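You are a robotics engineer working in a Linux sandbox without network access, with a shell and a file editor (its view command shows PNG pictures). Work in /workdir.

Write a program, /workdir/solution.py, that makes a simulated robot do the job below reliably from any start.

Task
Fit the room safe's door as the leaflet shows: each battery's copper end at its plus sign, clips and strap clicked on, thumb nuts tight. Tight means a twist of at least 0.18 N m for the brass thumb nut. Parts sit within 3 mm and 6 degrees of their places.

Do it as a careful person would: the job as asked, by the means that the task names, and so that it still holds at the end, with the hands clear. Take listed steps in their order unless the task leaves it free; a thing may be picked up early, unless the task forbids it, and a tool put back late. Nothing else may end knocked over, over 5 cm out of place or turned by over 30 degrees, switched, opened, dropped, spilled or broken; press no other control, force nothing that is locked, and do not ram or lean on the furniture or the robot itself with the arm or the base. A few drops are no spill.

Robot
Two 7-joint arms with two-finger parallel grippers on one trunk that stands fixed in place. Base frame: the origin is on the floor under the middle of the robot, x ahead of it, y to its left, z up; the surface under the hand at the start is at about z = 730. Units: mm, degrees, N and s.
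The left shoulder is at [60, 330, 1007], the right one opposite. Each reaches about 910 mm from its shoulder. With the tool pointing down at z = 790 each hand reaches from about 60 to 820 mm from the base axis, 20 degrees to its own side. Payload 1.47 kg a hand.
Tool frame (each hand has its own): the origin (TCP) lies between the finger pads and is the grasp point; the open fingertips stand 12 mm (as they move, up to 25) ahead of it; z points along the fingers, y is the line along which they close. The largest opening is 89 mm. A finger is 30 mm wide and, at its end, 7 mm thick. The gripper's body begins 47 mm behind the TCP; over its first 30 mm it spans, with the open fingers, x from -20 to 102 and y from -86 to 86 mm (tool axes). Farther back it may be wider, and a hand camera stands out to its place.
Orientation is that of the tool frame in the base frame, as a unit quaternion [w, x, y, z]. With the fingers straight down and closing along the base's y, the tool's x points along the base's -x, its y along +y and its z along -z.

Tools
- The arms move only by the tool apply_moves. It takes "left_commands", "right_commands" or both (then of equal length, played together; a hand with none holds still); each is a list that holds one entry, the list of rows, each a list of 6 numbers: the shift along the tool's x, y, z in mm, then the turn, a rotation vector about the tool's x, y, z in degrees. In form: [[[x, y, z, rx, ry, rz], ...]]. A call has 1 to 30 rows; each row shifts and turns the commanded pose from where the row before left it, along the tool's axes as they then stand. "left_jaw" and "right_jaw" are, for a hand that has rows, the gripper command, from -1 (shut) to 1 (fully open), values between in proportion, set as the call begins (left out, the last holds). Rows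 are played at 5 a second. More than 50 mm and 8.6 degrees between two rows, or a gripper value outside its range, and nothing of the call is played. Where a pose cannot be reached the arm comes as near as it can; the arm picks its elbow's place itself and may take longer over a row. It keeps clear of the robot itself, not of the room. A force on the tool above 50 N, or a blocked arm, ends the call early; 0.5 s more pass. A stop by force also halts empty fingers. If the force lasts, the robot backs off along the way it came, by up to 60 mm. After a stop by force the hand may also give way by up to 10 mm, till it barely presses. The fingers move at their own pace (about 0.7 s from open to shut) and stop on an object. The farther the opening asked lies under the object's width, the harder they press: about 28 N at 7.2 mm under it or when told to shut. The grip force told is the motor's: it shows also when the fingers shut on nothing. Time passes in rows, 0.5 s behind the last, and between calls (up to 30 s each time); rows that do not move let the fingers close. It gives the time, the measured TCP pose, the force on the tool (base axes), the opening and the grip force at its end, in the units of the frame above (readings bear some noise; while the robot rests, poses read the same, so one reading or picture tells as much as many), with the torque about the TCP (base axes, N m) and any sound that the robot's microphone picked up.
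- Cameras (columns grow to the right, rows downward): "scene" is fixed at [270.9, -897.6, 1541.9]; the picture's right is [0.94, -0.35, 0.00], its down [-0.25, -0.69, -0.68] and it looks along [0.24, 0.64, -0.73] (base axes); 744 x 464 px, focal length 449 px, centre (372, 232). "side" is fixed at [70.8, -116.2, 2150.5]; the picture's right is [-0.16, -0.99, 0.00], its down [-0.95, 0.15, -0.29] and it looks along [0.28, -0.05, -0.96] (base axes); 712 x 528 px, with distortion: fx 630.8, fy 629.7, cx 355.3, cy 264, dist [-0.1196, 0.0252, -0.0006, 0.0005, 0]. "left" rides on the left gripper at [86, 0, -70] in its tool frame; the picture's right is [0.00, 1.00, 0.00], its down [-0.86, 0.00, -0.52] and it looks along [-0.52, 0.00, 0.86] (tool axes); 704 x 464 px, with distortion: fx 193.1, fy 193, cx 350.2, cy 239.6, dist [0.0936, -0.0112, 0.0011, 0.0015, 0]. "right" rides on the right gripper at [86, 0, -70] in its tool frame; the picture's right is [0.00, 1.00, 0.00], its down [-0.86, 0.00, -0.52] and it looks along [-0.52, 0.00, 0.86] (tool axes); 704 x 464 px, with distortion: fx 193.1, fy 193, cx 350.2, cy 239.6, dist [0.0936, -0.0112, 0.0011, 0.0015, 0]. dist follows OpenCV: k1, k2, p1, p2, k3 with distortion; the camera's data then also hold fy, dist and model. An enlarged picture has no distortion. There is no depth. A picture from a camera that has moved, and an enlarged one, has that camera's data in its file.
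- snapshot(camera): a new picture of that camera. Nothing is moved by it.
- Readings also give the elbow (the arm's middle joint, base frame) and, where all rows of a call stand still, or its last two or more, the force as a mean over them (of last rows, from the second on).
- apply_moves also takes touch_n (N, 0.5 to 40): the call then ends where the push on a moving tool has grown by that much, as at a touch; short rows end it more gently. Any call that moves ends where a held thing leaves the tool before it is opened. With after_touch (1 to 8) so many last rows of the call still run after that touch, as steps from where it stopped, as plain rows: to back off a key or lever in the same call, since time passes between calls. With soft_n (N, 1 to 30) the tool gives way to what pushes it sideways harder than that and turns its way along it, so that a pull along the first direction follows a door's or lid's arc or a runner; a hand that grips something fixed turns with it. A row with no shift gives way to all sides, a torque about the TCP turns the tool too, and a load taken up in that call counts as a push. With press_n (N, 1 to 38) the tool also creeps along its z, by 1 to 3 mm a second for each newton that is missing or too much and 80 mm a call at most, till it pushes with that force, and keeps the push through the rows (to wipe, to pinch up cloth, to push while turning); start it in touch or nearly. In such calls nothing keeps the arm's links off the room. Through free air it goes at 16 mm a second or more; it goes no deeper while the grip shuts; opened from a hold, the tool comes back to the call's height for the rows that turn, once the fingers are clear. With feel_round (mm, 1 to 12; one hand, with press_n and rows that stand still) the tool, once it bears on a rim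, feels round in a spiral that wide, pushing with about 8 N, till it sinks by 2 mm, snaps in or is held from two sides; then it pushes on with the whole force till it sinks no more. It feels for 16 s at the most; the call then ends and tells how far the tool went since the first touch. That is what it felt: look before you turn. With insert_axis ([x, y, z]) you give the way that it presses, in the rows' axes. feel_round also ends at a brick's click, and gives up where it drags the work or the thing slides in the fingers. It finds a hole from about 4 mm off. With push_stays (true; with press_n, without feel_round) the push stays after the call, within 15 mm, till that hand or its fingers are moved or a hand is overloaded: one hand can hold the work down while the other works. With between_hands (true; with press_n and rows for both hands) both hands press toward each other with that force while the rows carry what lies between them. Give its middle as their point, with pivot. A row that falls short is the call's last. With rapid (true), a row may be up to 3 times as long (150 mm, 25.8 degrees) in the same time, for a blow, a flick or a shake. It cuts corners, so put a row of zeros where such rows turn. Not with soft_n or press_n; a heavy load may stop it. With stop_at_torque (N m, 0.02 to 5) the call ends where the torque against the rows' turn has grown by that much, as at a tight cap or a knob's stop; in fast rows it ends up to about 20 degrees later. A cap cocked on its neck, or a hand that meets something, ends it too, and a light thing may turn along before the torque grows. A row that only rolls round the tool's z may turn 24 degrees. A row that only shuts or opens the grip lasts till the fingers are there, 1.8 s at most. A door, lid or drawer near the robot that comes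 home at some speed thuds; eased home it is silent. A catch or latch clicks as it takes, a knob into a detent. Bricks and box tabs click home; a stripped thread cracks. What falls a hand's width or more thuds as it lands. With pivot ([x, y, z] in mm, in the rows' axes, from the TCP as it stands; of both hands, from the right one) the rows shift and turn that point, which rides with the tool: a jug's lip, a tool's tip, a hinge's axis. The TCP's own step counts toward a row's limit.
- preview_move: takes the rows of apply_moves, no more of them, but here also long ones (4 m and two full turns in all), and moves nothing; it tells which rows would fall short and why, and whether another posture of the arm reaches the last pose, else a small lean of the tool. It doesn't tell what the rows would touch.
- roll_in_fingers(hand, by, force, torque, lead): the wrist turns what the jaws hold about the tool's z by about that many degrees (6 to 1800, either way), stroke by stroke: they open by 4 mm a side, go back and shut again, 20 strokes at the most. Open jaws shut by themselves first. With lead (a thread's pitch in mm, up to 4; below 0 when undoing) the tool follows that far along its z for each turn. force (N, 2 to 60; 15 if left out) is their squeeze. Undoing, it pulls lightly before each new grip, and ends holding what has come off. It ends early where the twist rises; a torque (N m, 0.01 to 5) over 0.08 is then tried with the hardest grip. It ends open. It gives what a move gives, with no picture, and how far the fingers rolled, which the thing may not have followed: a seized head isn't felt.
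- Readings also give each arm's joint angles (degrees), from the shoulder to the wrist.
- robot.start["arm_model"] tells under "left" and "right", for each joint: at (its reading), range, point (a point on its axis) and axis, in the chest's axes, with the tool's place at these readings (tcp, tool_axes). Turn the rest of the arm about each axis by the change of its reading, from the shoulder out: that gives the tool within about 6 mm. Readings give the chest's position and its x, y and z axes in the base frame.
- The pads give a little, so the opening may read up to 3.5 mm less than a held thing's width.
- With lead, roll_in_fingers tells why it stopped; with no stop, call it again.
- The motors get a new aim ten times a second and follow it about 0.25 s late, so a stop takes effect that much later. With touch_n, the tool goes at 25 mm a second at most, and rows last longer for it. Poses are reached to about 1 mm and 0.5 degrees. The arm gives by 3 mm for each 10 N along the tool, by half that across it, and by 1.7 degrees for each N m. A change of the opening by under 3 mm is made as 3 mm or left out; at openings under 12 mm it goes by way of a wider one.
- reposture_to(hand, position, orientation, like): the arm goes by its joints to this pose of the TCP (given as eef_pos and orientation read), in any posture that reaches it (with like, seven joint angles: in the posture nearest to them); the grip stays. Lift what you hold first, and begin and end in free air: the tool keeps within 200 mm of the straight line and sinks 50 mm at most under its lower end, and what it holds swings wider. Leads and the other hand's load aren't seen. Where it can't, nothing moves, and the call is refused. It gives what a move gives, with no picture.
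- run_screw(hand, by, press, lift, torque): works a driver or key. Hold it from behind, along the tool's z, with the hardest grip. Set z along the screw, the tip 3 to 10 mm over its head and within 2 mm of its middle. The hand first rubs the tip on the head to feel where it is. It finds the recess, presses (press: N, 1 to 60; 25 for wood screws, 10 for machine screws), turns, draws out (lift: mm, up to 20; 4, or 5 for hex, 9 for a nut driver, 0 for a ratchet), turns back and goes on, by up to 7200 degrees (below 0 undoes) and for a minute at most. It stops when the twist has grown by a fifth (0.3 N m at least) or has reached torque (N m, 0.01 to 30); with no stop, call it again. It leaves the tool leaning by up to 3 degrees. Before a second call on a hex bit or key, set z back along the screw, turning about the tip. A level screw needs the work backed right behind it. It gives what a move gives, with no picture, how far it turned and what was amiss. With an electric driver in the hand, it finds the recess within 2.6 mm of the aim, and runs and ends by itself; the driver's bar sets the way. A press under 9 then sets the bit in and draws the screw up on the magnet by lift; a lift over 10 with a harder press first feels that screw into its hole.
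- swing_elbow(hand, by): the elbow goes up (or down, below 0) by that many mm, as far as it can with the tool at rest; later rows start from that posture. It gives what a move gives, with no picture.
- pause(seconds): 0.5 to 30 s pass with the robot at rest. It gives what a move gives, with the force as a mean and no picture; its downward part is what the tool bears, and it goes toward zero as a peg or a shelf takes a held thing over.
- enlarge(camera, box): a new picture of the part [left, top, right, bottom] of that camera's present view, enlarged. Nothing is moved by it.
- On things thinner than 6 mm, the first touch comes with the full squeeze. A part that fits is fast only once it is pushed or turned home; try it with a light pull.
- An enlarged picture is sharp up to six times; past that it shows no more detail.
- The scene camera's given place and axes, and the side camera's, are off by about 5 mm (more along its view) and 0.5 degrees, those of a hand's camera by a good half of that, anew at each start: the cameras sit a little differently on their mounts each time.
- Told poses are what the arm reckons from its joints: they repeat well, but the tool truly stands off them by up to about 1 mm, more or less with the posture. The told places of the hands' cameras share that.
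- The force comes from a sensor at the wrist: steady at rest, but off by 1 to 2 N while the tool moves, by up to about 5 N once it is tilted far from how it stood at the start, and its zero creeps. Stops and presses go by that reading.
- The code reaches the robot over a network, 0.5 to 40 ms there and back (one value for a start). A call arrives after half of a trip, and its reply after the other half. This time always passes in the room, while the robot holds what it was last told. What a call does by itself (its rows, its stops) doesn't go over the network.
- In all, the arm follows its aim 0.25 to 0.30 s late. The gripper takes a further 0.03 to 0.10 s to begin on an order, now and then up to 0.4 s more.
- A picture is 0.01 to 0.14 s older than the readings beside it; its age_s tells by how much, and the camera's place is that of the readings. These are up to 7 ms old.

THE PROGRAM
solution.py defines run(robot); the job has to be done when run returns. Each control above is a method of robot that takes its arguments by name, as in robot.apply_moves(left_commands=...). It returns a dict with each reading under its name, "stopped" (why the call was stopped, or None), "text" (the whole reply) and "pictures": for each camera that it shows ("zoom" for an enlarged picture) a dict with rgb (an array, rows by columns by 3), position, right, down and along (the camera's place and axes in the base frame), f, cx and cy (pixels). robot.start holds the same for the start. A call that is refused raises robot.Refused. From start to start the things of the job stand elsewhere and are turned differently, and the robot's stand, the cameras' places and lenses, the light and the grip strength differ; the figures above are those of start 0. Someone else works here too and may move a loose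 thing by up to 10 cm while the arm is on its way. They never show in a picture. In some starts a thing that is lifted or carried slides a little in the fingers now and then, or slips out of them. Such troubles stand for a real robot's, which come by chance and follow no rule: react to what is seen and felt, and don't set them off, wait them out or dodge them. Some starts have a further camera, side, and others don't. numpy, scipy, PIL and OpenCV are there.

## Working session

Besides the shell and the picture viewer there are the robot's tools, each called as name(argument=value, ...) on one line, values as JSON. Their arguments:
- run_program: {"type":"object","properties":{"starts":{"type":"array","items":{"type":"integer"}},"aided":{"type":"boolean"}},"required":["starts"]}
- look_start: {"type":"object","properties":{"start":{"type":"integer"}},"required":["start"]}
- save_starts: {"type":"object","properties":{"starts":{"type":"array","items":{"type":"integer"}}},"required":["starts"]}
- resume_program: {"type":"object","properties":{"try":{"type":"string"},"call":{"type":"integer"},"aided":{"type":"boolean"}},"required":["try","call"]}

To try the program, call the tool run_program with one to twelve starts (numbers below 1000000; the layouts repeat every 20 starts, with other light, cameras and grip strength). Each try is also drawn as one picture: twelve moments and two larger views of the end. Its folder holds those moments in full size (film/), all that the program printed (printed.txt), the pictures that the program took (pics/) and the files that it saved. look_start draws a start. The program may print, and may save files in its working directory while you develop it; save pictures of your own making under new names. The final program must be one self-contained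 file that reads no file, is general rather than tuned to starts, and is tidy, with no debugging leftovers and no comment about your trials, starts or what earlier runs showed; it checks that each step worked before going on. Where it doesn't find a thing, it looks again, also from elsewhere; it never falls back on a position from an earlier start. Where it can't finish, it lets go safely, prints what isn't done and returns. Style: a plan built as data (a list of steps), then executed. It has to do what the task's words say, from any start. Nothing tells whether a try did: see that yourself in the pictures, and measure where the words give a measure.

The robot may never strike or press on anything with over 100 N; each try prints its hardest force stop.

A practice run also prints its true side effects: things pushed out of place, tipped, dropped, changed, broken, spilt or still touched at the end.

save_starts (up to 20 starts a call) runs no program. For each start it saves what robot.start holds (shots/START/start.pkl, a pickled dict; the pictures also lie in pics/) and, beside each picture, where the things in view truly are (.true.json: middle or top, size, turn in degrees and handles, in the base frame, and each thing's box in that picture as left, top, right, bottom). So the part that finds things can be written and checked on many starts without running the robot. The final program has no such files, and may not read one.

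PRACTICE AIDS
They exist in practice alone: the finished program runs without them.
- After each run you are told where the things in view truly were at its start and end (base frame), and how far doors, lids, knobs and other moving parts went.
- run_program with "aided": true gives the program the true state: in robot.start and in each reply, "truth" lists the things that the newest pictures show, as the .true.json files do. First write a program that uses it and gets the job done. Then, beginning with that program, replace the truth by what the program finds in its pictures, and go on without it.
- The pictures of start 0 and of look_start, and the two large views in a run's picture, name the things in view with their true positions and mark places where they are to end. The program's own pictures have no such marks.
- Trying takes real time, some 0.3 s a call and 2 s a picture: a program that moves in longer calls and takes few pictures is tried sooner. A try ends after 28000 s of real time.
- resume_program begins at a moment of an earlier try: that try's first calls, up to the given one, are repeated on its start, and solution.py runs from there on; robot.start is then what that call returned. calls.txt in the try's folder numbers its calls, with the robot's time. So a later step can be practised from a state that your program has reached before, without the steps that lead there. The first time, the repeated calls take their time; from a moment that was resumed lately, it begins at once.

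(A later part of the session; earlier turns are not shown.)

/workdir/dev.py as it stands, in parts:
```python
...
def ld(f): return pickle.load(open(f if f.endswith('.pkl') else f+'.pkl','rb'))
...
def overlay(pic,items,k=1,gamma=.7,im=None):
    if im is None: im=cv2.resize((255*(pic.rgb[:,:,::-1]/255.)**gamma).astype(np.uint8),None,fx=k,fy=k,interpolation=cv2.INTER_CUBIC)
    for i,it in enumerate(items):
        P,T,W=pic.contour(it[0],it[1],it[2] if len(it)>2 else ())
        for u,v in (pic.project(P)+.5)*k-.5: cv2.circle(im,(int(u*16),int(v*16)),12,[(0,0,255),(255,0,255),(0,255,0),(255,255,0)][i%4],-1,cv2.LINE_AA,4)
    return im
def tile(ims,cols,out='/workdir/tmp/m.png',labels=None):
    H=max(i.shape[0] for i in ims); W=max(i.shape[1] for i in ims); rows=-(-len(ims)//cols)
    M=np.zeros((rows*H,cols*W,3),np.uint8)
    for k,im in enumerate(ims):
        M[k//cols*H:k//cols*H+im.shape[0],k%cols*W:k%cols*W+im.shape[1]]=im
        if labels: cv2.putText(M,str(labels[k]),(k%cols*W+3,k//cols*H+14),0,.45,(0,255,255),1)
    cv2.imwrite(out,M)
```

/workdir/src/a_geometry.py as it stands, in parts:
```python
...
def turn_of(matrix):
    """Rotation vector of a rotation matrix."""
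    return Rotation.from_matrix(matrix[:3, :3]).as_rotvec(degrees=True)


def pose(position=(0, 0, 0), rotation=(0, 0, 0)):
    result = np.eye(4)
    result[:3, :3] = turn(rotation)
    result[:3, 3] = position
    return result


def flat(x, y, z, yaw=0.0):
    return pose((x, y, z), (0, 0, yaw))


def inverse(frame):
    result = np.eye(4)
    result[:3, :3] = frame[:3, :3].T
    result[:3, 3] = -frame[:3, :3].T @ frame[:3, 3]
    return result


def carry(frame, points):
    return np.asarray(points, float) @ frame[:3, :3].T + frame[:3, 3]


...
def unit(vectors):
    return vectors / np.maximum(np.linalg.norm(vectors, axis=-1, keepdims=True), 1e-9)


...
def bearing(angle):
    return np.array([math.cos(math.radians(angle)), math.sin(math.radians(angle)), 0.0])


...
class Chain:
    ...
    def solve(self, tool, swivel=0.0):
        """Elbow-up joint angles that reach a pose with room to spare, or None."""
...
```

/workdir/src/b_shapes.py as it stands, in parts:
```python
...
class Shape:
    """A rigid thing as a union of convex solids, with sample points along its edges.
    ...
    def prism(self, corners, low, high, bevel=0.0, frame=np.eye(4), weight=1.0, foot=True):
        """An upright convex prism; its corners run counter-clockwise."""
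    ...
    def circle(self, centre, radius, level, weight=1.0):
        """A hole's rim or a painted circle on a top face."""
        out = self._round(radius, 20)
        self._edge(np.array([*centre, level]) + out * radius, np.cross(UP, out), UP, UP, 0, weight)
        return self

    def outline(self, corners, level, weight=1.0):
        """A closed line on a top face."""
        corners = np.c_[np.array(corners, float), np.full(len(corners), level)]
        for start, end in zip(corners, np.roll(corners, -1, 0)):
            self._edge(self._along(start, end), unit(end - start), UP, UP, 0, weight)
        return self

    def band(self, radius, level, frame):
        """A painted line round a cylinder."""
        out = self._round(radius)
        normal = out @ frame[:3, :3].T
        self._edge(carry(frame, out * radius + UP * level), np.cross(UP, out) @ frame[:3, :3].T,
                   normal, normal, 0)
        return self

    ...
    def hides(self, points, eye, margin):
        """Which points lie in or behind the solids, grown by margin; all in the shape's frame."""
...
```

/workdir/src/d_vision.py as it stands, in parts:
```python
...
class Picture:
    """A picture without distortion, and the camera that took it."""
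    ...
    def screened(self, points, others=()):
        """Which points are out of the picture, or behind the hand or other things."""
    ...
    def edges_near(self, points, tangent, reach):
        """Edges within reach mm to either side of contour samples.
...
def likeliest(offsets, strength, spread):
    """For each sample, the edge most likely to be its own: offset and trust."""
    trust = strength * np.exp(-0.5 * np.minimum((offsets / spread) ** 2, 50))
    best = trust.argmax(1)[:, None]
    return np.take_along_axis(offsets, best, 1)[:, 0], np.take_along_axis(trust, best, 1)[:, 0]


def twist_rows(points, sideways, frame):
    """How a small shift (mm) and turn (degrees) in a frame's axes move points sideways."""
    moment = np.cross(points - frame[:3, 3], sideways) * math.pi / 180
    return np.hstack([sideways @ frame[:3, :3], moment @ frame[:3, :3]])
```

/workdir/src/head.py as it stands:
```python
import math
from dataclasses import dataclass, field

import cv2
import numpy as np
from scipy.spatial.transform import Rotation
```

View /workdir/tmp/m.png

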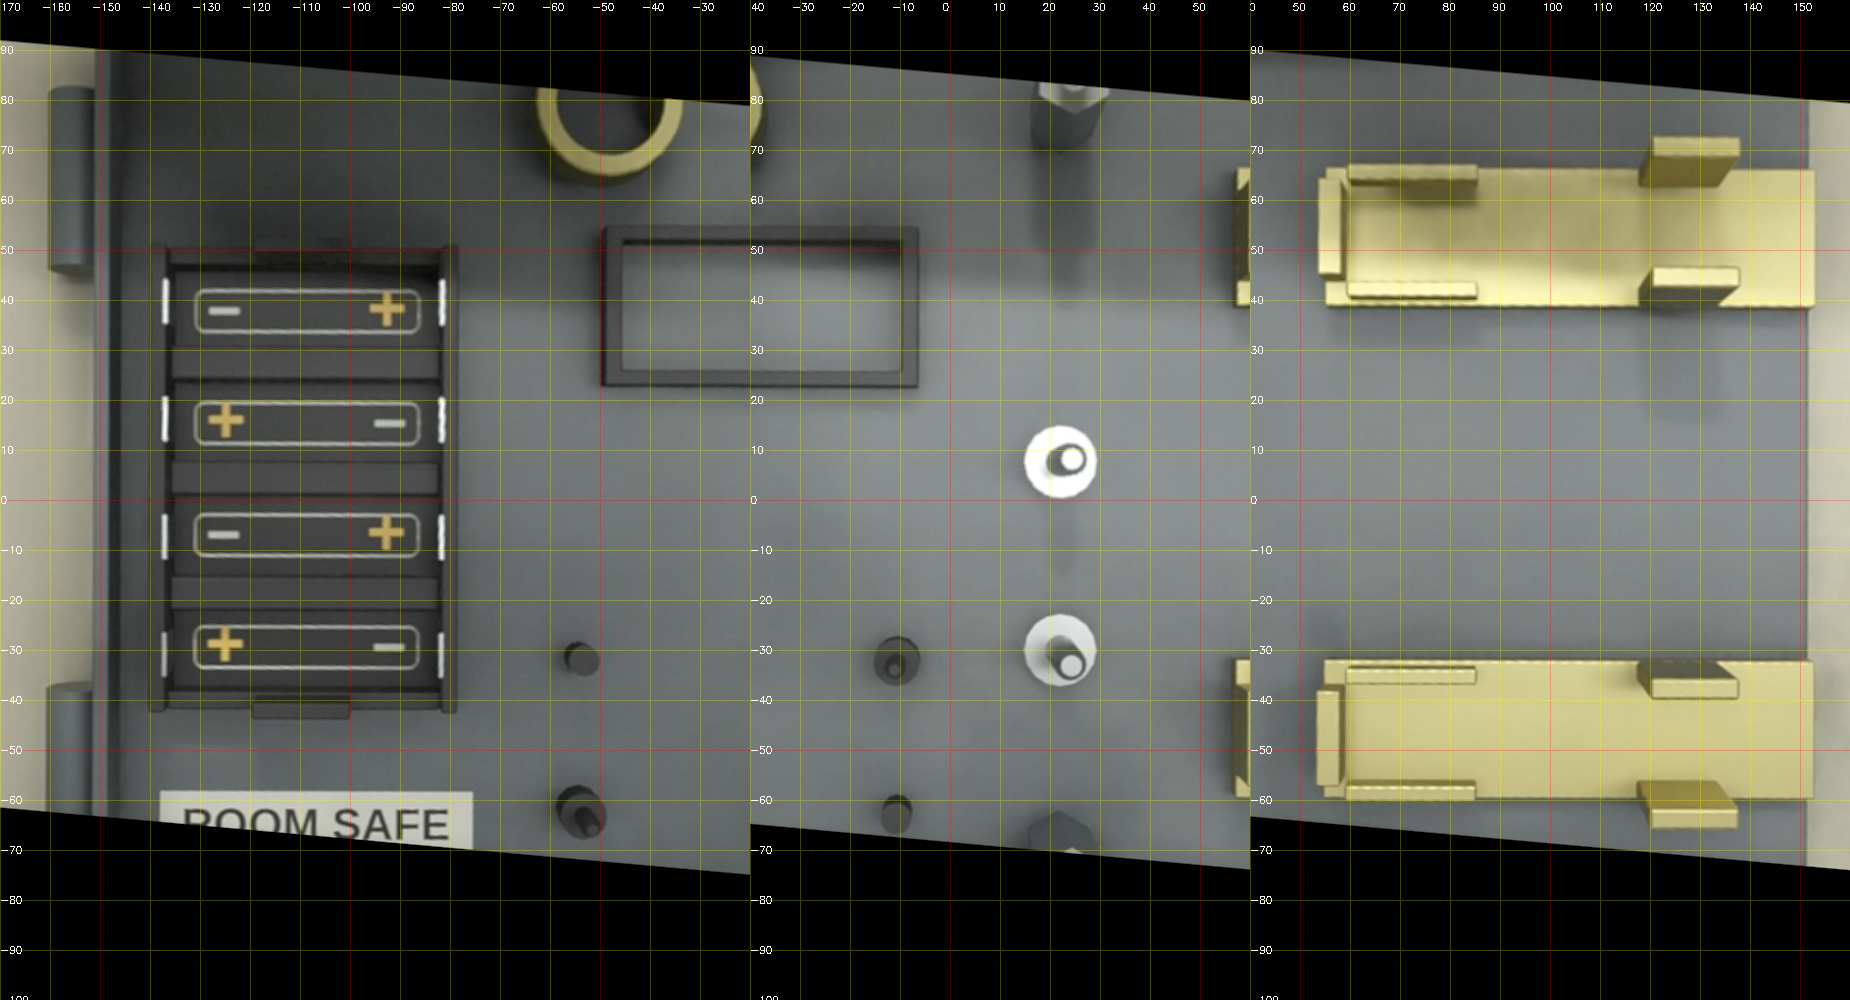

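```bash
cd /workdir; cat > dimfit.py <<'EOF'
from dev import *
def raw(shape,eye):
    core, tangent, first, second = (shape.edges[:, i:i + 3] for i in (0, 3, 6, 9))
    view = unit(eye - core)
    sees = np.c_[(first * view).sum(1), (second * view).sum(1)]
    middle, side = first + second, unit(np.cross(tangent, view))
    curved = ~middle.any(1); crease = sees.min(1) > 0.05
    side[(side * middle).sum(1) < 0] *= -1
    points = core + np.where(crease[:, None], unit(middle), side) * shape.edges[:, 12:13]
    weight = shape.edges[:, 13] * np.where(crease & (shape.edges[:, 12] > 0.35), 0.5, 1.0)
    return points,tangent,weight,curved | (sees.max(1) > 0.15)
def finger_screen(d):
    w=d['width']; s=Shape(9)
    tip=float(np.interp(w,[26,34,46,60,89],[25.3,24.5,23.4,21.1,12.1]))
    for k in (1,-1):
        s.box((0,k*(w/2+3.5)),(32,8),-60,tip+1,weight=0); s.box((0,k*(w/2+10)),(20,12),-60,tip-7,weight=0); s.box((0,k*(w/2+20)),(34,36),-60,tip-33,weight=0)
    return [(s,d['tool'])]
def dimfit(build,par,free,D,frame,mount,spreads,fit_mount=False,pose_sd=(5,5,.01,.01,.01,3),cam_sd=(.3,.05),par_sd=3,pics=None):
    if pics is None: pics=[Picture(d,mount,finger_screen(d)) for d in D]
    N=len(pics); K=len(free); own=np.zeros((N,6)); m=np.r_[mount[:3,3],turn_of(mount)]; tw=np.zeros(6); f0=frame; p0=dict(par)
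    for sp in spreads:
        S=build(par); Sd=[]
        for k in free:
            for e in (1e-4,-1e-4):
                s=build({**par,k:par[k]+e})
                if len(s.edges)==len(S.edges): break
            Sd.append((s,e))
        rows=[];offs=[];st=[];ws=[]
        for i,p in enumerate(pics):
            p.camera=p.told@pose(m[:3],m[3:])@pose(own[i,:3],own[i,3:])
            eye=carry(inverse(frame),p.camera[:3,3]); P,T,W,keep=raw(S,eye)
            keep[keep]=~p.screened(carry(frame,P[keep])); keep[keep]=~S.hides(P[keep]+unit(eye-P[keep])*1.5,eye,-.1)
            Pw=carry(frame,P[keep]); sd,o,s=p.edges_near(Pw,T[keep]@frame[:3,:3].T,max(2.5*sp,.8))
            J=np.zeros((len(Pw),K+12+6*N))
            for j,(s2,e) in enumerate(Sd): J[:,j]=(((raw(s2,eye)[0]-P)[keep]@frame[:3,:3].T)*sd).sum(1)/e
            J[:,K:K+6]=twist_rows(Pw,sd,frame); C=-twist_rows(Pw,sd,p.camera); J[:,K+6:K+12]=C; J[:,K+12+6*i:K+18+6*i]=C
            rows.append(J);offs.append(o);st.append(s);ws.append(W[keep])
        J=np.vstack(rows);o=np.vstack(offs);s=np.vstack(st);W=np.concatenate(ws)
        sds=np.r_[[par_sd]*K,pose_sd,[5]*3+[.5]*3 if fit_mount else [1e-4]*6,([cam_sd[0]]*3+[cam_sd[1]]*3)*N]
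        cur=np.r_[[par[k]-p0[k] for k in free],tw,m-np.r_[mount[:3,3],turn_of(mount)],own.ravel()]
        x=np.zeros(J.shape[1])
        for _ in range(4):
            r,t=likeliest(o-(J@x)[:,None],s,sp); w=t*W/(sp*3)**2
            H=J.T@(J*w[:,None])+np.diag(1/sds**2); x+=np.linalg.solve(H,J.T@(w*r)-(cur+x)/sds**2)
        par={**par,**{k:par[k]+x[j] for j,k in enumerate(free)}}
        frame=frame@pose(x[K:K+3],x[K+3:K+6]); tw+=x[K:K+6]; m=m+x[K+6:K+12]; own+=x[K+12:].reshape(N,6)
    for i,p in enumerate(pics): p.camera=p.told@pose(m[:3],m[3:])@pose(own[i,:3],own[i,3:])
    sd=np.sqrt(np.diag(np.linalg.inv(H)))
    print('trust %.2f rms %.3f'%(np.average(t,weights=W),np.sqrt((t*r*r).sum()/t.sum())),'pose',frame[:3,3],turn_of(frame),'mount',m,'own',np.sqrt((own**2).mean(0)))
    print(' '.join(f'{k}={par[k]:.2f}'+('?' if sd[j]>.2 else '') for j,k in enumerate(free)))
    return par,frame,pose(m[:3],m[3:]),pics
class NS:
    def __init__(s,d): s.__dict__=d
def rect(c,s): return np.array(c)+np.array([(-1,-1),(1,-1),(1,1),(-1,1)])*np.array(s)/2
ALONG_X=pose(rotation=(0,90,0))
EOF
cat > doorfit.py <<'EOF'
from dimfit import *
DP=dict(pz=4,L=150,Wd=95,rz=14,rt=3,gy=48,gx0=54,gw=27,gz=9,sx=55.5,st=3,sw=18,sz=15,rx=70.5,rl=25,ry=10.5,rtk=3,rz2=12,cx=124,cl=16,cy=11,ct=3.5,cz=28,
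 px=21,py=72,hr=7.5,hz=26,sr=3,stz=41,g1x=21,g1y=4,g2x=21,g2y=-33.5,wr=7,wz=7,pr=2.5,pinz=26,kx=-46,ky=72,kr=14,ki=10.5,kz=12,
 mx=-29,my=35,ml=42,mw=31,mil=36,miw=25,mz=8,bx=-33,by=-50,bdx=21.5,bdy=15.5,br=4.5,br2=3,bz=10,bpr=1.5,bpz=18,
 hx=-110.5,hy=1,hp=22,hfz=7,dl=44,dw=8,hl=60,hw=91,het=3,hez=15,hst=3,hsz=12,dvw=6.5,dvz=10,tl=18,ty=43,tt=3,tz=24,lx=-108,ly=-74,ll=62,lw=24,hgx=-155,hgr=6,hgz=8,hgy=60,hgl=36)
def door(p):
    p=NS(p); s=Shape(3)
    s.box((0,0),(2*p.L,2*p.Wd),0,p.pz,weight=0)
    s.outline([(p.L,-p.Wd+4),(p.L,p.Wd-4)],p.pz,.5)
    for k in (1,-1):
        s.box((0,k*(p.Wd-p.rt/2)),(2*p.L,p.rt),0,p.rz,bevel=.3,weight=.5)
        s.box(((p.gx0+p.L)/2,k*p.gy),(p.L-p.gx0,p.gw),p.pz,p.gz,bevel=.3,foot=False)
        s.box((p.sx,k*p.gy),(p.st,p.sw),p.gz,p.sz,bevel=.3,foot=False)
        for j in (1,-1):
            s.box((p.rx,k*p.gy+j*p.ry),(p.rl,p.rtk),p.gz,p.rz2,bevel=.3,foot=False)
            s.box((p.cx,k*p.gy+j*p.cy),(p.cl,p.ct),p.gz,p.cz,bevel=.3,foot=False)
            c=(p.bx+k*p.bdx,p.by+j*p.bdy)
            s.rod(c,p.br if k==j else p.br2,p.pz,p.bz)
            if k==j: s.rod(c,p.bpr,p.bz,p.bpz,bevel=.7,foot=False)
        s.prism([np.array([p.px,k*p.py])+bearing(30+60*i)[:2]*p.hr for i in range(6)],p.pz,p.hz)
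        s.rod((p.px,k*p.py),p.sr,p.hz,p.stz,bevel=.7,foot=False)
        s.box((p.hx+k*(p.hl-p.het)/2,p.hy),(p.het,p.hw),p.pz,p.hez,bevel=.3,weight=.5)
        s.box((p.hx,p.hy+k*(p.hw-p.hst)/2),(p.hl-2*p.het,p.hst),p.pz,p.hsz,bevel=.3,weight=.5)
        s.box((p.hx,p.hy+k*p.ty),(p.tl,p.tt),p.hsz,p.tz,bevel=.3,weight=.5,foot=False)
        s.rod((-p.hgz,k*p.hgy),p.hgr,-p.hgl/2,p.hgl/2,frame=pose((p.hgx,k*p.hgy,p.hgz),(90,0,0))@pose((p.hgz,-k*p.hgy,0)),weight=.5)
    s.box((-p.L+p.rt/2,0),(p.rt,2*p.Wd),0,p.rz,bevel=.3,weight=.5)
    for c in ((p.g1x,p.g1y),(p.g2x,p.g2y)):
        s.rod(c,p.wr,p.pz,p.wz,foot=False); s.rod(c,p.pr,p.wz,p.pinz,bevel=.7,foot=False)
    s.rod((p.kx,p.ky),p.kr,p.pz,p.kz,bevel=.3); s.circle((p.kx,p.ky),p.ki,p.kz)
    s.box((p.mx,p.my),(p.ml,p.mw),p.pz,p.mz,bevel=.3); s.outline(rect((p.mx,p.my),(p.mil,p.miw)),p.mz)
    for i in range(4):
        s.outline(rect((p.hx,p.hy+(i-1.5)*p.hp),(p.dl+.6,p.dw+.6)),p.hfz,.5); s.outline(rect((p.hx,p.hy+(i-1.5)*p.hp),(p.dl-.6,p.dw-.6)),p.hfz,.5)
    for i in range(3): s.box((p.hx,p.hy+(i-1)*p.hp),(p.hl-2*p.het,p.dvw),p.hfz,p.dvz,bevel=.3,weight=.5,foot=False)
    s.outline(rect((p.lx,p.ly),(p.ll,p.lw)),p.pz+.2)
    return s
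if __name__=='__main__':
    D=[ld(f'runs/006_start0/d{k}') for k in range(16) if k!=8]
    F=flat(602.5,-194.5,730,95)
    par,F,M,pics=dimfit(door,DP,[],D,F,np.eye(4),[4,4,3,3,2,2,1.5],True)
    free=[k for k in DP if k not in('L',)]
    par,F,M,pics=dimfit(door,par,free,D,F,M,[2,1.5,1.5,1,1,.7,.7,.5,.5,.35,.35,.25],True,pics=pics,cam_sd=(.4,.08))
    pickle.dump((par,F,M),open('tmp/door.pkl','wb'))
    S=door(par); tile([overlay(pics[i],[(S,F)],1.35) for i in (3,5,8,12)],2)
EOF
time python3 doorfit.py
```

```text
trust 0.82 rms 0.607 pose [ 601.85 -195.04  730.  ] [ 0.   0.  94.9] mount [ 1.29 -2.71 -0.17  0.12 -0.09 -0.  ] own [0.12 0.08 0.06 0.01 0.01 0.  ]

trust 0.74 rms 0.123 pose [ 601.61 -194.63  730.  ] [-0.    0.   94.77] mount [ 1.28 -3.27 -0.21 -0.04 -0.11 -0.01] own [0.21 0.12 0.17 0.03 0.02 0.03]
pz=4.48? Wd=95.13 rz=14.22? rt=3.03 gy=48.04 gx0=54.16 gw=27.00 gz=8.17? sx=54.44 st=0.14 sw=17.90? sz=16.25? rx=71.90 rl=24.94? ry=11.20 rtk=2.73 rz2=13.11? cx=123.29 cl=15.60 cy=11.53 ct=3.61 cz=26.84? px=20.20 py=72.06 hr=7.10 hz=26.51? sr=2.93 stz=40.02? g1x=20.23 g1y=3.94 g2x=20.24 g2y=-33.09 wr=7.01 wz=6.54? pr=2.90 pinz=24.22? kx=-49.90 ky=71.59 kr=12.18 ki=12.14 kz=13.21? mx=-29.82 my=34.12 ml=44.04 mw=30.97 mil=37.40 miw=25.45 mz=9.31? bx=-33.84 by=-50.13 bdx=22.03 bdy=15.02 br=4.39 br2=2.91 bz=10.35? bpr=1.88 bpz=17.45? hx=-109.93 hy=0.00 hp=22.05 hfz=6.81? dl=43.96 dw=8.03 hl=58.14 hw=88.17 het=2.94 hez=16.18? hst=3.25 hsz=13.03? dvw=5.86 dvz=12.69? tl=17.84? ty=42.57 tt=2.91 tz=21.79? lx=-107.97 ly=-72.12 ll=62.40? lw=20.30 hgx=-155.70 hgr=5.15 hgz=6.73? hgy=58.14? hgl=34.36?
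real	0m41.655s
user	0m44.486s
sys	0m0.252s
```

View /workdir/tmp/m.png

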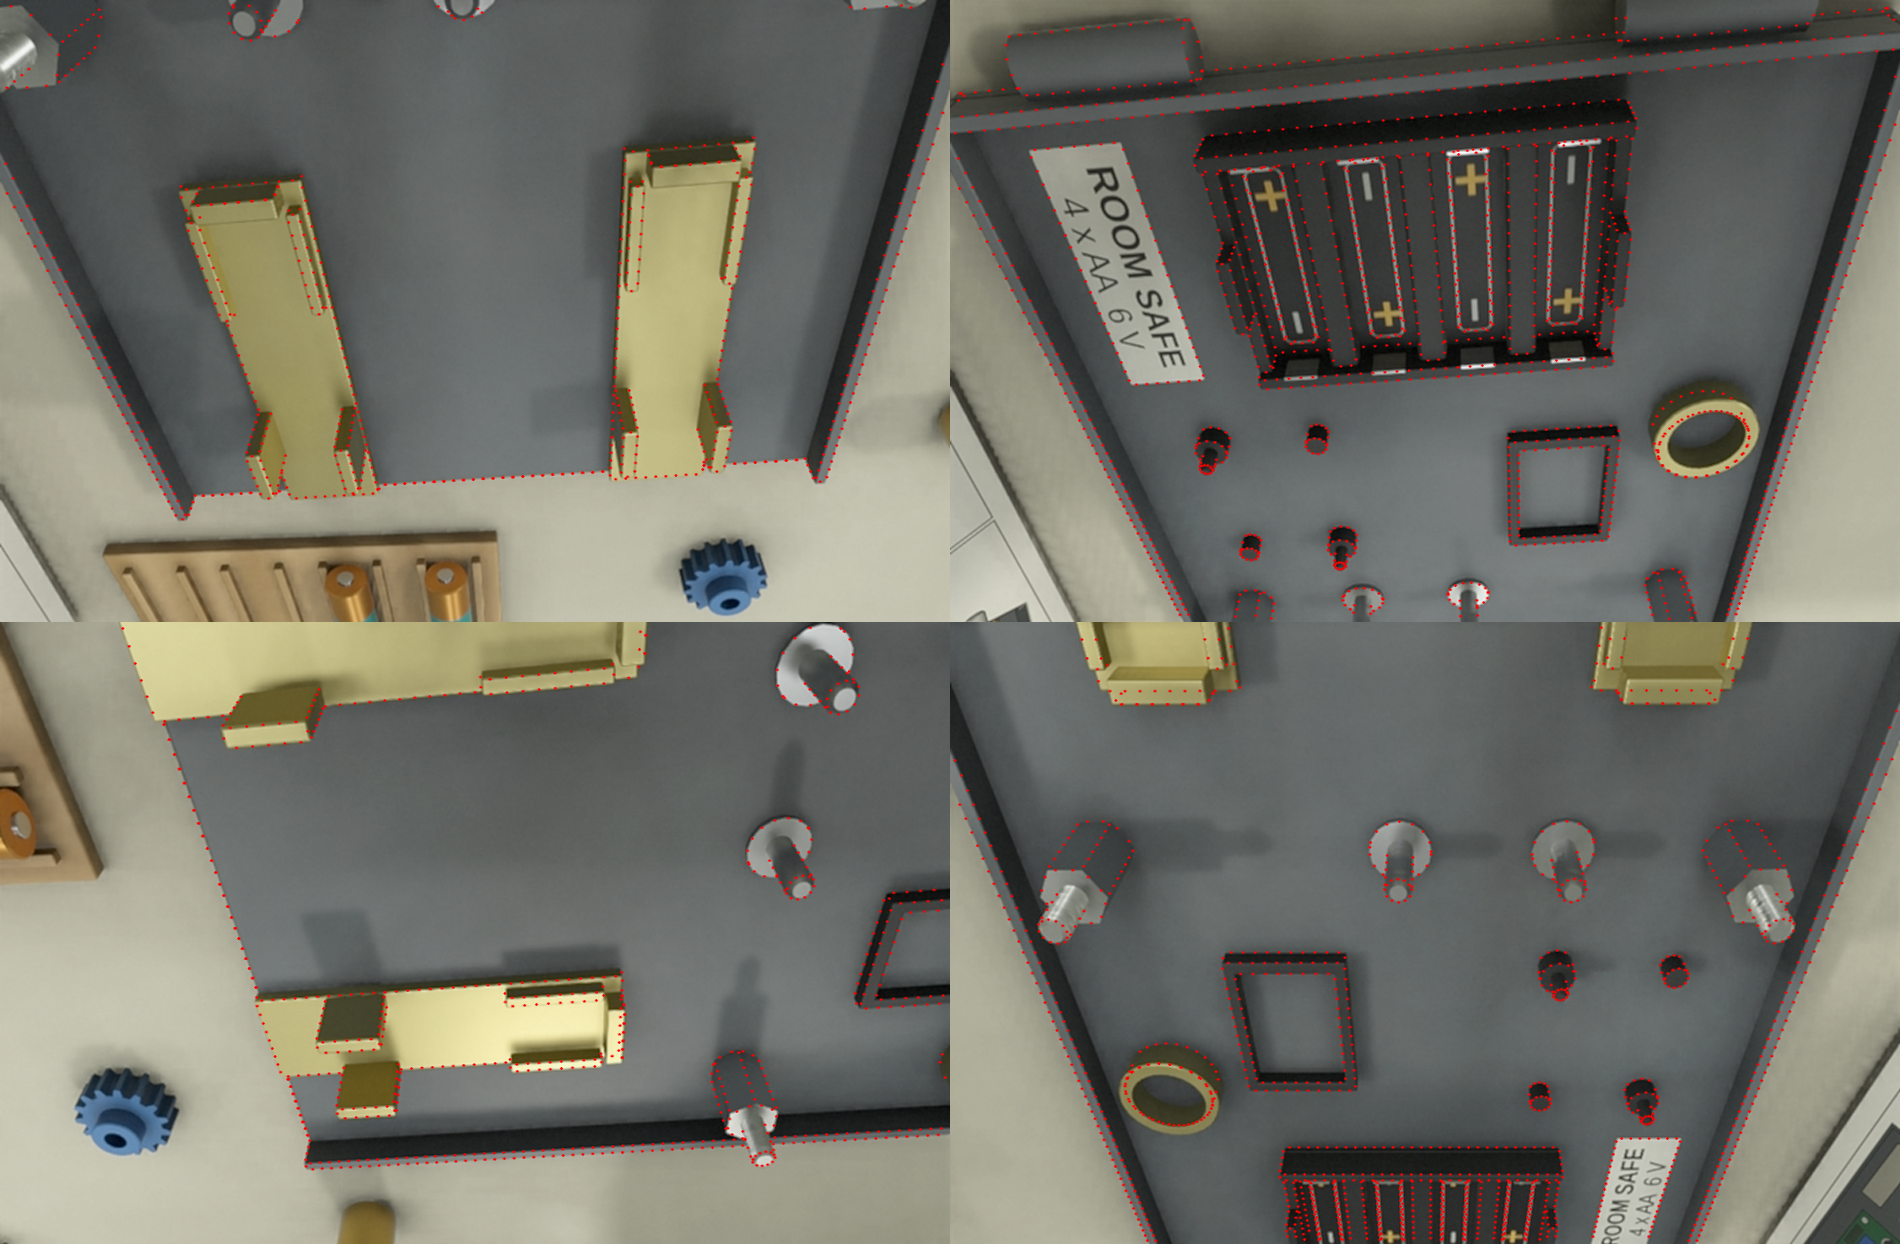

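```bash
cd /workdir; cat > t.py <<'EOF'
from doorfit import *
par,F,M=ld('tmp/door.pkl')
for k in par:
    if k.endswith('z') or k=='rz2': par[k]+=.52
par.update(pz=5,kx=-48,ky=71,kr=14,ki=10.5,kz=14,sx=56,st=4,sz=17,gx0=54,rx=72,rl=24,ry=11,rtk=3,rz2=13,hgy=58,hgl=36,hgr=6,hgx=-155,hgz=7,px=20,g1x=20,g2x=20)
D=[ld(f'runs/006_start0/d{k}') for k in range(16) if k!=8]
free=[k for k in DP if k not in('pz','px','py')]; par['py']=72
par,F,M,pics=dimfit(door,par,free,D,F,M,[1,.7,.7,.5,.5,.35,.35,.25,.25,.2],True,cam_sd=(.4,.08))
pickle.dump((par,F,M),open('tmp/door2.pkl','wb'))
# left camera mount from views of the door's surroundings comes later
D=[ld(f'runs/006_start0/{n}{i}') for n in ('bar','clip') for i in range(3)]
S=door(par); tile([overlay(pics[i],[(S,F)],1.35) for i in (6,10)],2)
EOF
time python3 t.py
```

```text
trust 0.70 rms 0.107 pose [ 601.57 -194.58  730.  ] [-0.    0.01 94.77] mount [ 1.3  -3.01 -0.31 -0.03 -0.11 -0.01] own [0.19 0.14 0.18 0.03 0.02 0.03]
L=149.78 Wd=94.99 rz=14.72 rt=3.00 gy=48.00 gx0=53.98 gw=26.96 gz=8.61 sx=56.31 st=4.16 sw=17.90 sz=16.59 rx=71.73 rl=24.90 ry=11.17 rtk=2.74 rz2=13.57 cx=123.06 cl=15.52 cy=11.49 ct=3.67 cz=27.31 hr=7.11 hz=26.97 sr=2.96 stz=40.44 g1x=20.10 g1y=3.93 g2x=20.11 g2y=-33.05 wr=7.01 wz=7.03 pr=2.90 pinz=24.69 kx=-49.96 ky=71.42 kr=12.18 ki=12.13 kz=13.71 mx=-29.88 my=34.07 ml=43.98 mw=30.92 mil=37.34 miw=25.42 mz=9.81 bx=-33.90 by=-50.05 bdx=22.00 bdy=15.00 br=4.38 br2=2.91 bz=10.85 bpr=1.88 bpz=17.92 hx=-109.85 hy=0.02 hp=22.02 hfz=7.38 dl=43.92 dw=8.02 hl=58.03 hw=87.98 het=2.96 hez=16.68 hst=3.25 hsz=13.60 dvw=5.74 dvz=13.05 tl=17.79? ty=42.50 tt=2.89 tz=22.27? lx=-107.88 ly=-72.01 ll=62.29 lw=20.26 hgx=-154.84? hgr=5.83? hgz=6.97? hgy=57.96 hgl=34.10?
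real	0m31.699s
user	0m33.245s
sys	0m0.212s
```

```bash
cd /workdir; cat > partfit.py <<'EOF'
from dimfit import *
def teeth(n,root,tip,wr,wt):
    pts=[]
    for i in range(n):
        a=360*i/n
        for r,d in ((root,-wr),(tip,-wt),(tip,wt),(root,wr)): pts.append(bearing(a+d*360/n)[:2]*r)
    return pts
def bar(p):
    p=NS(p); s=Shape(1.5)
    s.box((p.x0+p.hl/2,0),(p.hl,p.hw),0,p.hz,bevel=.5); s.rod((p.px,0),p.pr,p.hz,p.pz,bevel=.7,foot=False)
    s.rod((0,0),p.r,p.x0+p.hl,p.x1,bevel=1.,frame=pose((0,0,p.az),(0,90,0)),foot=False); return s
def clip(p):
    p=NS(p); s=Shape(1)
    s.box((0,0),(p.w,p.l),p.h-p.t,p.h,bevel=.8)
    for k in (1,-1): s.box((0,k*(p.l-p.lt)/2),(p.w,p.lt),0,p.h-p.t+.8,bevel=.8)
    return s
def plate(p):
    p=NS(p); s=Shape(1.5)
    s.box((0,0),(p.w,p.l),0,p.t,bevel=.3); s.box((0,0),(p.rw,p.rl),p.t,p.h,bevel=.8,foot=False)
    for k in (1,-1): s.circle((0,k*p.hy),p.hr,p.t)
    return s
def barrel(p):
    p=NS(p); s=Shape(1)
    s.rod((0,0),p.r,0,p.z1,bevel=.5); s.rod((0,0),p.R,p.z1,p.h,bevel=.8); s.circle((0,0),p.r1,p.h); s.circle((0,0),p.r2,p.h); return s
def nut(p):
    p=NS(p); s=Shape(1)
    s.rod((0,0),p.r,0,p.h,bevel=.3); s.circle((0,0),p.hr,p.h); return s
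def gear(n):
  def f(p):
    p=NS(p); s=Shape(1)
    s.rod((0,0),p.root,0,p.t,weight=0); s.outline(teeth(n,p.root,p.tip,p.wr/10,p.wt/10),p.t); s.rod((0,0),p.r,p.t,p.h,bevel=.3,foot=False); s.circle((0,0),p.hr,p.h); return s
  return f
def motor(p):
    p=NS(p); s=Shape(1.2); A=pose((0,0,p.az),(0,90,0))
    s.box(((p.x0+p.x1)/2,0),(p.x1-p.x0,p.w),0,p.h,bevel=p.b); s.outline([(p.cx,-8),(p.cx,8)],p.h)
    s.rod((0,0),p.sr,p.x1,p.w0,frame=A,foot=False); s.rod((0,0),p.wr,p.w0,p.w1,frame=A,weight=.3); return s
def board(p):
    p=NS(p); s=Shape(1.2)
    s.box((0,0),(p.l,p.w),0,p.t); s.box((p.rx,p.ry),(p.rl,p.rw),p.t,p.h,bevel=.6); s.rod((p.cx,p.cy),p.cr,p.t,p.cz,bevel=.5)
    s.box((p.qx,p.qy),(p.q,p.q),p.t,p.qz)
    for k in (1,-1): s.circle((k*p.hx,k*p.hy),p.hr,p.t)
    return s
def batt(p):
    p=NS(p); s=Shape(1); A=pose((0,0,p.r),(0,90,0))
    s.rod((0,0),p.r,p.x0,p.x1,bevel=.4,frame=A); s.band(p.r,p.bx,A); s.rod((0,0),p.nr,p.x1,p.x2,bevel=.3,frame=A,foot=False,weight=.5); return s
def strap(p):
    p=NS(p); s=Shape(1.5)
    s.box((0,0),(p.w,p.l),p.h-p.t,p.h,bevel=.8)
    for k in (1,-1): s.box((0,k*(p.l-p.lt)/2),(p.w,p.lt),0,p.h-p.t+.8,bevel=.8)
    return s
PARTS={
'bar':(bar,dict(x0=-54,hl=24,hw=18,hz=18,px=-42,pr=3,pz=31,r=8,x1=54,az=9),(434,-426,65),['x0']),
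'clip':(clip,dict(w=16,l=34,h=15,t=3,lt=3),(436,-540,1),[]),
'yoke':(plate,dict(w=22,l=120,t=3,rw=12,rl=40,h=17,hy=48,hr=3.8),(809,-483,-15),[]),
'bridge':(plate,dict(w=24,l=168,t=3,rw=12,rl=60,h=17,hy=72,hr=3.8),(587,-561,67),[]),
'barrel':(barrel,dict(r=10,R=11,z1=22,h=26,r1=6,r2=3.8),(452,-67,0),[]),
'nut':(nut,dict(r=13,h=10,hr=3.3),(498,-462,0),[]),
'sgear':(gear(15),dict(root=11,tip=13.5,wr=3,wt=1.5,t=11,r=6.5,h=17,hr=3.3),(510,1,5),[]),
'lgear':(gear(30),dict(root=22,tip=24.5,wr=3,wt=1.5,t=11,r=6.5,h=17,hr=3.3),(415,87,-26),[]),
'motor':(motor,dict(x0=-39,x1=-3,w=24,h=20,b=3,cx=-35,az=10,sr=1.2,w0=14,w1=39,wr=4),(435,175,-50),['x0','b']),
'board':(board,dict(l=58,w=44,t=2,rx=0,ry=0,rl=19,rw=15,h=18,cx=-19,cy=12,cr=6,cz=10,qx=19,qy=-12,q=11,qz=4,hx=22,hy=15,hr=2.7),(524,225,68),[]),
'batt':(batt,dict(r=7,x0=-25,x1=24,bx=9,nr=2.5,x2=25),(508,101,-3),['x0']),
'strap':(strap,dict(w=18,l=95,h=14,t=3,lt=3),(722,232,35),[]),
}
if __name__=='__main__':
    MR=ld('tmp/door2.pkl')[2]
    ims=[]
    for n,(b,par,(x,y,a),fix) in PARTS.items():
        D=[ld(f) for f in sorted(glob.glob(f'runs/006_start0/{n}[0-9].pkl'))]
        p=Picture(D[0],MR if D[0]['hand']=='right' else np.eye(4))
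        ims.append(cv2.resize(overlay(p,[(b(par),flat(x,y,730,a))]),None,fx=.65,fy=.65,interpolation=cv2.INTER_AREA))
    tile(ims,4,'tmp/m2.png')
EOF
python3 partfit.py
```

```text
(no output)
```

View /workdir/tmp/m2.png

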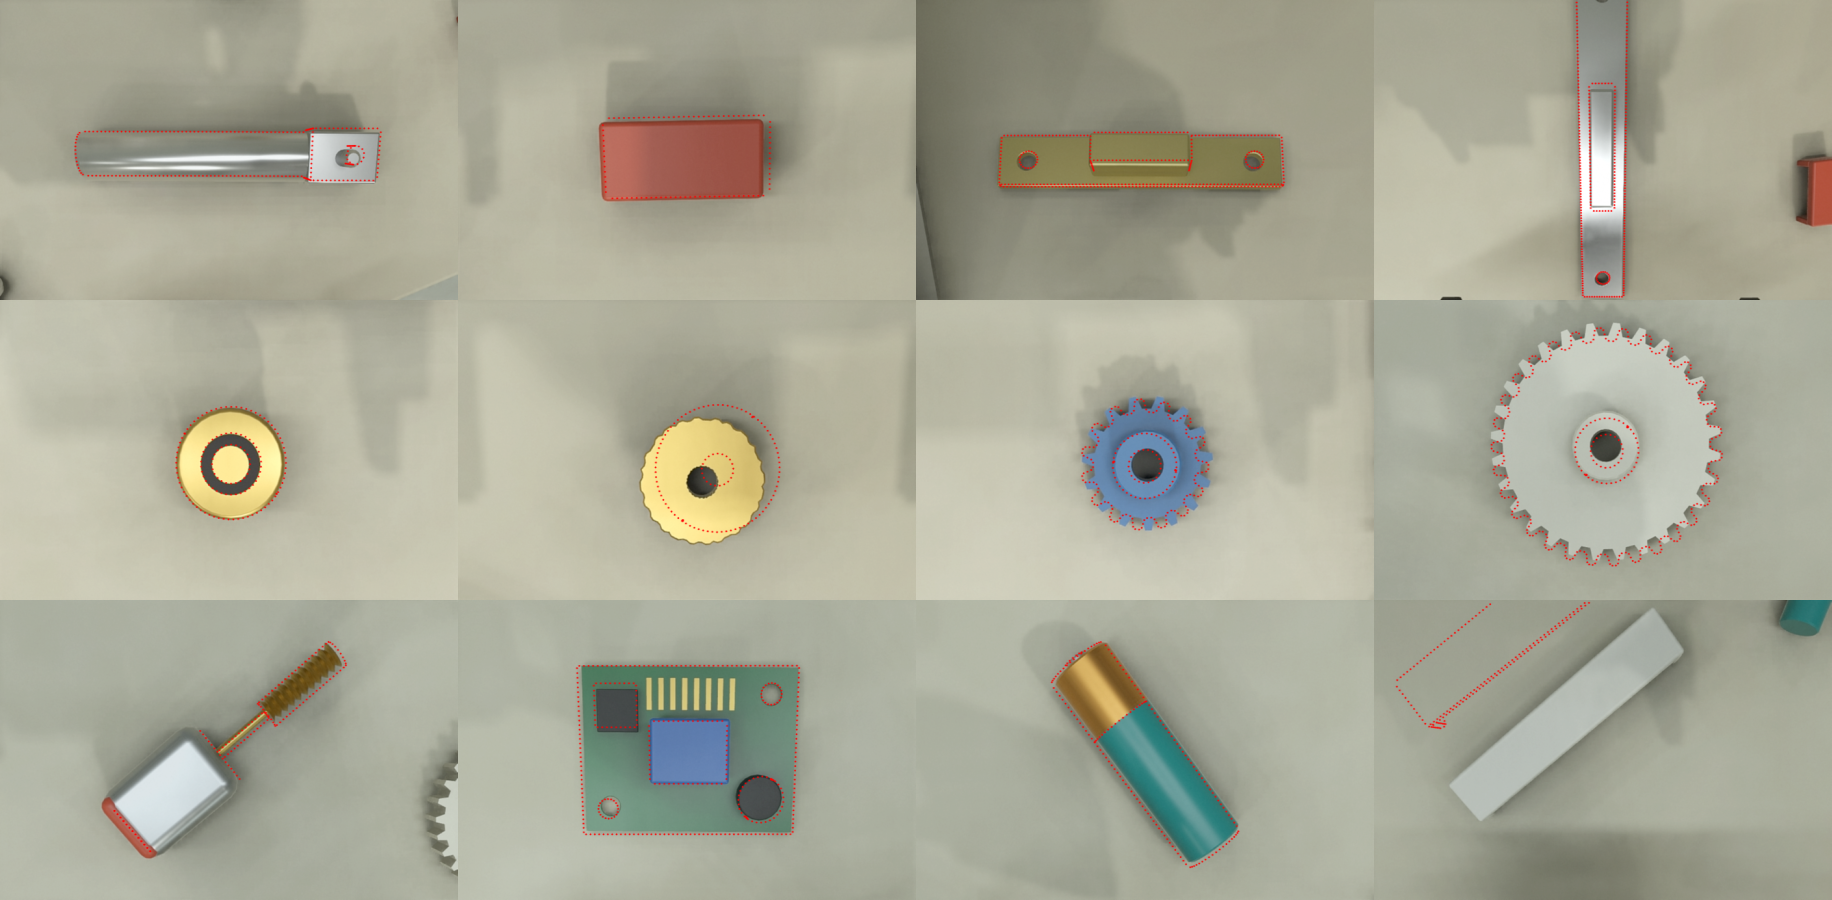

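```bash
cd /workdir; cat > t.py <<'EOF'
from partfit import *
import doorfit
par,F,MR=ld('tmp/door2.pkl')
D=[ld(f'runs/006_start0/d{k}') for k in range(16) if k!=8]
par.update(kx=-50,ky=70,kr=14,ki=10.5,kz=13.7)
par,F,MR,pics=dimfit(doorfit.door,par,['kx','ky','kr','ki','kz'],D,F,MR,[.7,.5,.5,.35,.25,.2],True,cam_sd=(.4,.08))
pickle.dump((par,F,MR),open('tmp/door3.pkl','wb'))
ims=[]; ML=np.eye(4); out={}
PARTS['strap']=PARTS['strap'][:2]+((682,207,41),[]); PARTS['nut']=PARTS['nut'][:2]+((495,-459,0),[])
PARTS['sgear']=PARTS['sgear'][:2]+((510,1,14),[]);PARTS['lgear']=PARTS['lgear'][:2]+((415,87,-31),[])
PARTS['bar'][1].update(px=-42,r=7.5); PARTS['bridge'][1].update(rl=56,rw=10)
for n in ['board']+list(PARTS):
    b,par,(x,y,a),fix=PARTS[n]; print('==',n)
    D=[ld(f) for f in sorted(glob.glob(f'runs/006_start0/{n}[0-9].pkl'))]
    first=n=='board' and not out
    M=MR if D[0]['hand']=='right' else ML
    par,F,M,pics=dimfit(b,par,[],D,flat(x,y,730,a),M,[3,2,2,1.5,1,1],first,cam_sd=(.3,.05))
    par,F,M,pics=dimfit(b,par,[k for k in par if k not in fix],D,F,M,[1,.7,.7,.5,.5,.35,.35,.25,.2,.2],first,cam_sd=(.3,.05),pics=pics,pose_sd=(5,5,.3,.01,.01,3))
    out[n]=(par,F)
    if first: ML=M; continue
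    ims.append(cv2.resize(overlay(pics[-1],[(b(par),F)]),None,fx=.7,fy=.7,interpolation=cv2.INTER_AREA))
pickle.dump((out,ML,MR),open('tmp/parts.pkl','wb'))
tile(ims,4,'tmp/m2.png')
EOF
python3 t.py | awk '/^==/{print; s=1; next} s==1{s=2;next} s==2{s=0;next} {print}' | cut -c1-250
```

```text
trust 0.69 rms 0.106 pose [ 601.56 -194.58  730.  ] [-0.    0.01 94.77] mount [ 1.3  -3.01 -0.31 -0.03 -0.11 -0.01] own [0.19 0.14 0.18 0.03 0.02 0.03]
kx=-49.81 ky=69.68 kr=13.34 ki=11.01 kz=13.75
== board
trust 0.92 rms 0.063 pose [523.43 223.68 729.81] [ 0.    0.   67.64] mount [ 0.17  1.18 -0.81  0.1   0.14 -0.17] own [0.37 0.19 0.09 0.02 0.03 0.01]
l=57.41? w=43.54? t=1.48 rx=0.01 ry=-0.23 rl=19.65? rw=15.23? h=17.86? cx=-18.75? cy=11.85? cr=5.89 cz=8.84? qx=19.25? qy=-10.36? q=10.95? qz=3.19? hx=21.84? hy=14.88? hr=2.73
== bar
trust 0.59 rms 0.133 pose [ 433.54 -425.66  729.93] [-0.   -0.   64.47] mount [ 1.3  -3.01 -0.31 -0.03 -0.11 -0.01] own [0.07 0.06 0.03 0.01 0.01 0.01]
hl=24.65 hw=17.79 hz=17.73? px=-41.71? pr=2.81 pz=30.38? r=8.28 x1=54.47? az=8.11?
== clip
trust 0.78 rms 0.094 pose [ 435.52 -539.76  729.88] [-0.   -0.    1.06] mount [ 1.3  -3.01 -0.31 -0.03 -0.11 -0.01] own [0.04 0.11 0.03 0.01 0.   0.  ]
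w=15.90 l=33.54 h=15.01? t=0.28 lt=0.31
== yoke
trust 0.77 rms 0.104 pose [ 807.92 -482.09  730.01] [  0.    -0.   -15.26] mount [ 1.3  -3.01 -0.31 -0.03 -0.11 -0.01] own [0.11 0.03 0.2  0.01 0.01 0.01]
w=21.81 l=119.71? t=3.31? rw=12.63 rl=39.75? h=17.80? hy=47.93 hr=4.04
== bridge
trust 0.75 rms 0.116 pose [ 586.71 -561.16  729.53] [ 0.   -0.   66.67] mount [ 1.3  -3.01 -0.31 -0.03 -0.11 -0.01] own [0.37 0.36 0.28 0.03 0.03 0.01]
w=23.29 l=167.71? t=5.10 rw=9.56 rl=55.51? h=18.89 hy=71.71? hr=3.89
== barrel
trust 0.82 rms 0.079 pose [451.83 -67.   730.2 ] [-0.  -0.   0.3] mount [ 1.3  -3.01 -0.31 -0.03 -0.11 -0.01] own [0.19 0.14 0.07 0.01 0.02 0.  ]
r=9.95 R=10.91 z1=20.44? h=25.32 r1=5.94 r2=3.68
== nut
trust 0.66 rms 0.139 pose [ 495.39 -458.95  730.03] [ 0.    0.   -1.98] mount [ 1.3  -3.01 -0.31 -0.03 -0.11 -0.01] own [0.12 0.11 0.01 0.01 0.01 0.  ]
r=12.58 h=13.55? hr=3.21
== sgear
trust 0.89 rms 0.053 pose [510.17   0.42 729.99] [-0.   -0.   12.96] mount [ 1.3  -3.01 -0.31 -0.03 -0.11 -0.01] own [0.08 0.07 0.03 0.01 0.01 0.  ]
root=11.45 tip=14.02 wr=2.99? wt=1.24 t=9.82? r=6.64 h=16.90? hr=3.27
== lgear
trust 0.36 rms 0.131 pose [415.06  86.16 729.98] [  0.    -0.   -28.24] mount [ 0.17  1.18 -0.81  0.1   0.14 -0.17] own [0.29 0.03 0.03 0.   0.02 0.01]
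root=22.20 tip=24.86 wr=2.91? wt=1.44? t=9.62? r=6.69 h=16.63? hr=3.23
== motor
trust 0.73 rms 0.097 pose [435.4  173.91 730.05] [  0.    -0.   -50.14] mount [ 0.17  1.18 -0.81  0.1   0.14 -0.17] own [0.37 0.14 0.08 0.01 0.03 0.01]
x1=-4.07? w=22.11 h=19.24? cx=-35.16 az=9.96? sr=1.15 w0=13.98? w1=38.32? wr=3.84
== board
trust 0.92 rms 0.063 pose [523.43 223.68 729.81] [ 0.    0.   67.64] mount [ 0.17  1.18 -0.81  0.1   0.14 -0.17] own [0.37 0.19 0.09 0.02 0.03 0.01]
l=57.41 w=43.54 t=1.48 rx=0.01 ry=-0.23 rl=19.65 rw=15.23 h=17.87 cx=-18.75 cy=11.85 cr=5.89 cz=8.84? qx=19.25 qy=-10.36 q=10.95 qz=3.19 hx=21.84 hy=14.87 hr=2.73
== batt
trust 0.86 rms 0.097 pose [507.75  99.84 729.84] [ 0.    0.   -2.82] mount [ 0.17  1.18 -0.81  0.1   0.14 -0.17] own [0.28 0.22 0.07 0.02 0.02 0.01]
r=6.90 x1=23.23 bx=8.48 nr=2.78? x2=24.58?
== strap
trust 0.30 rms 0.047 pose [677.43 202.91 729.99] [ 0.    0.   38.76] mount [ 0.17  1.18 -0.81  0.1   0.14 -0.17] own [0.07 0.06 0.02 0.01 0.   0.  ]
w=19.62? l=94.81? h=13.17? t=2.85? lt=3.06?
```

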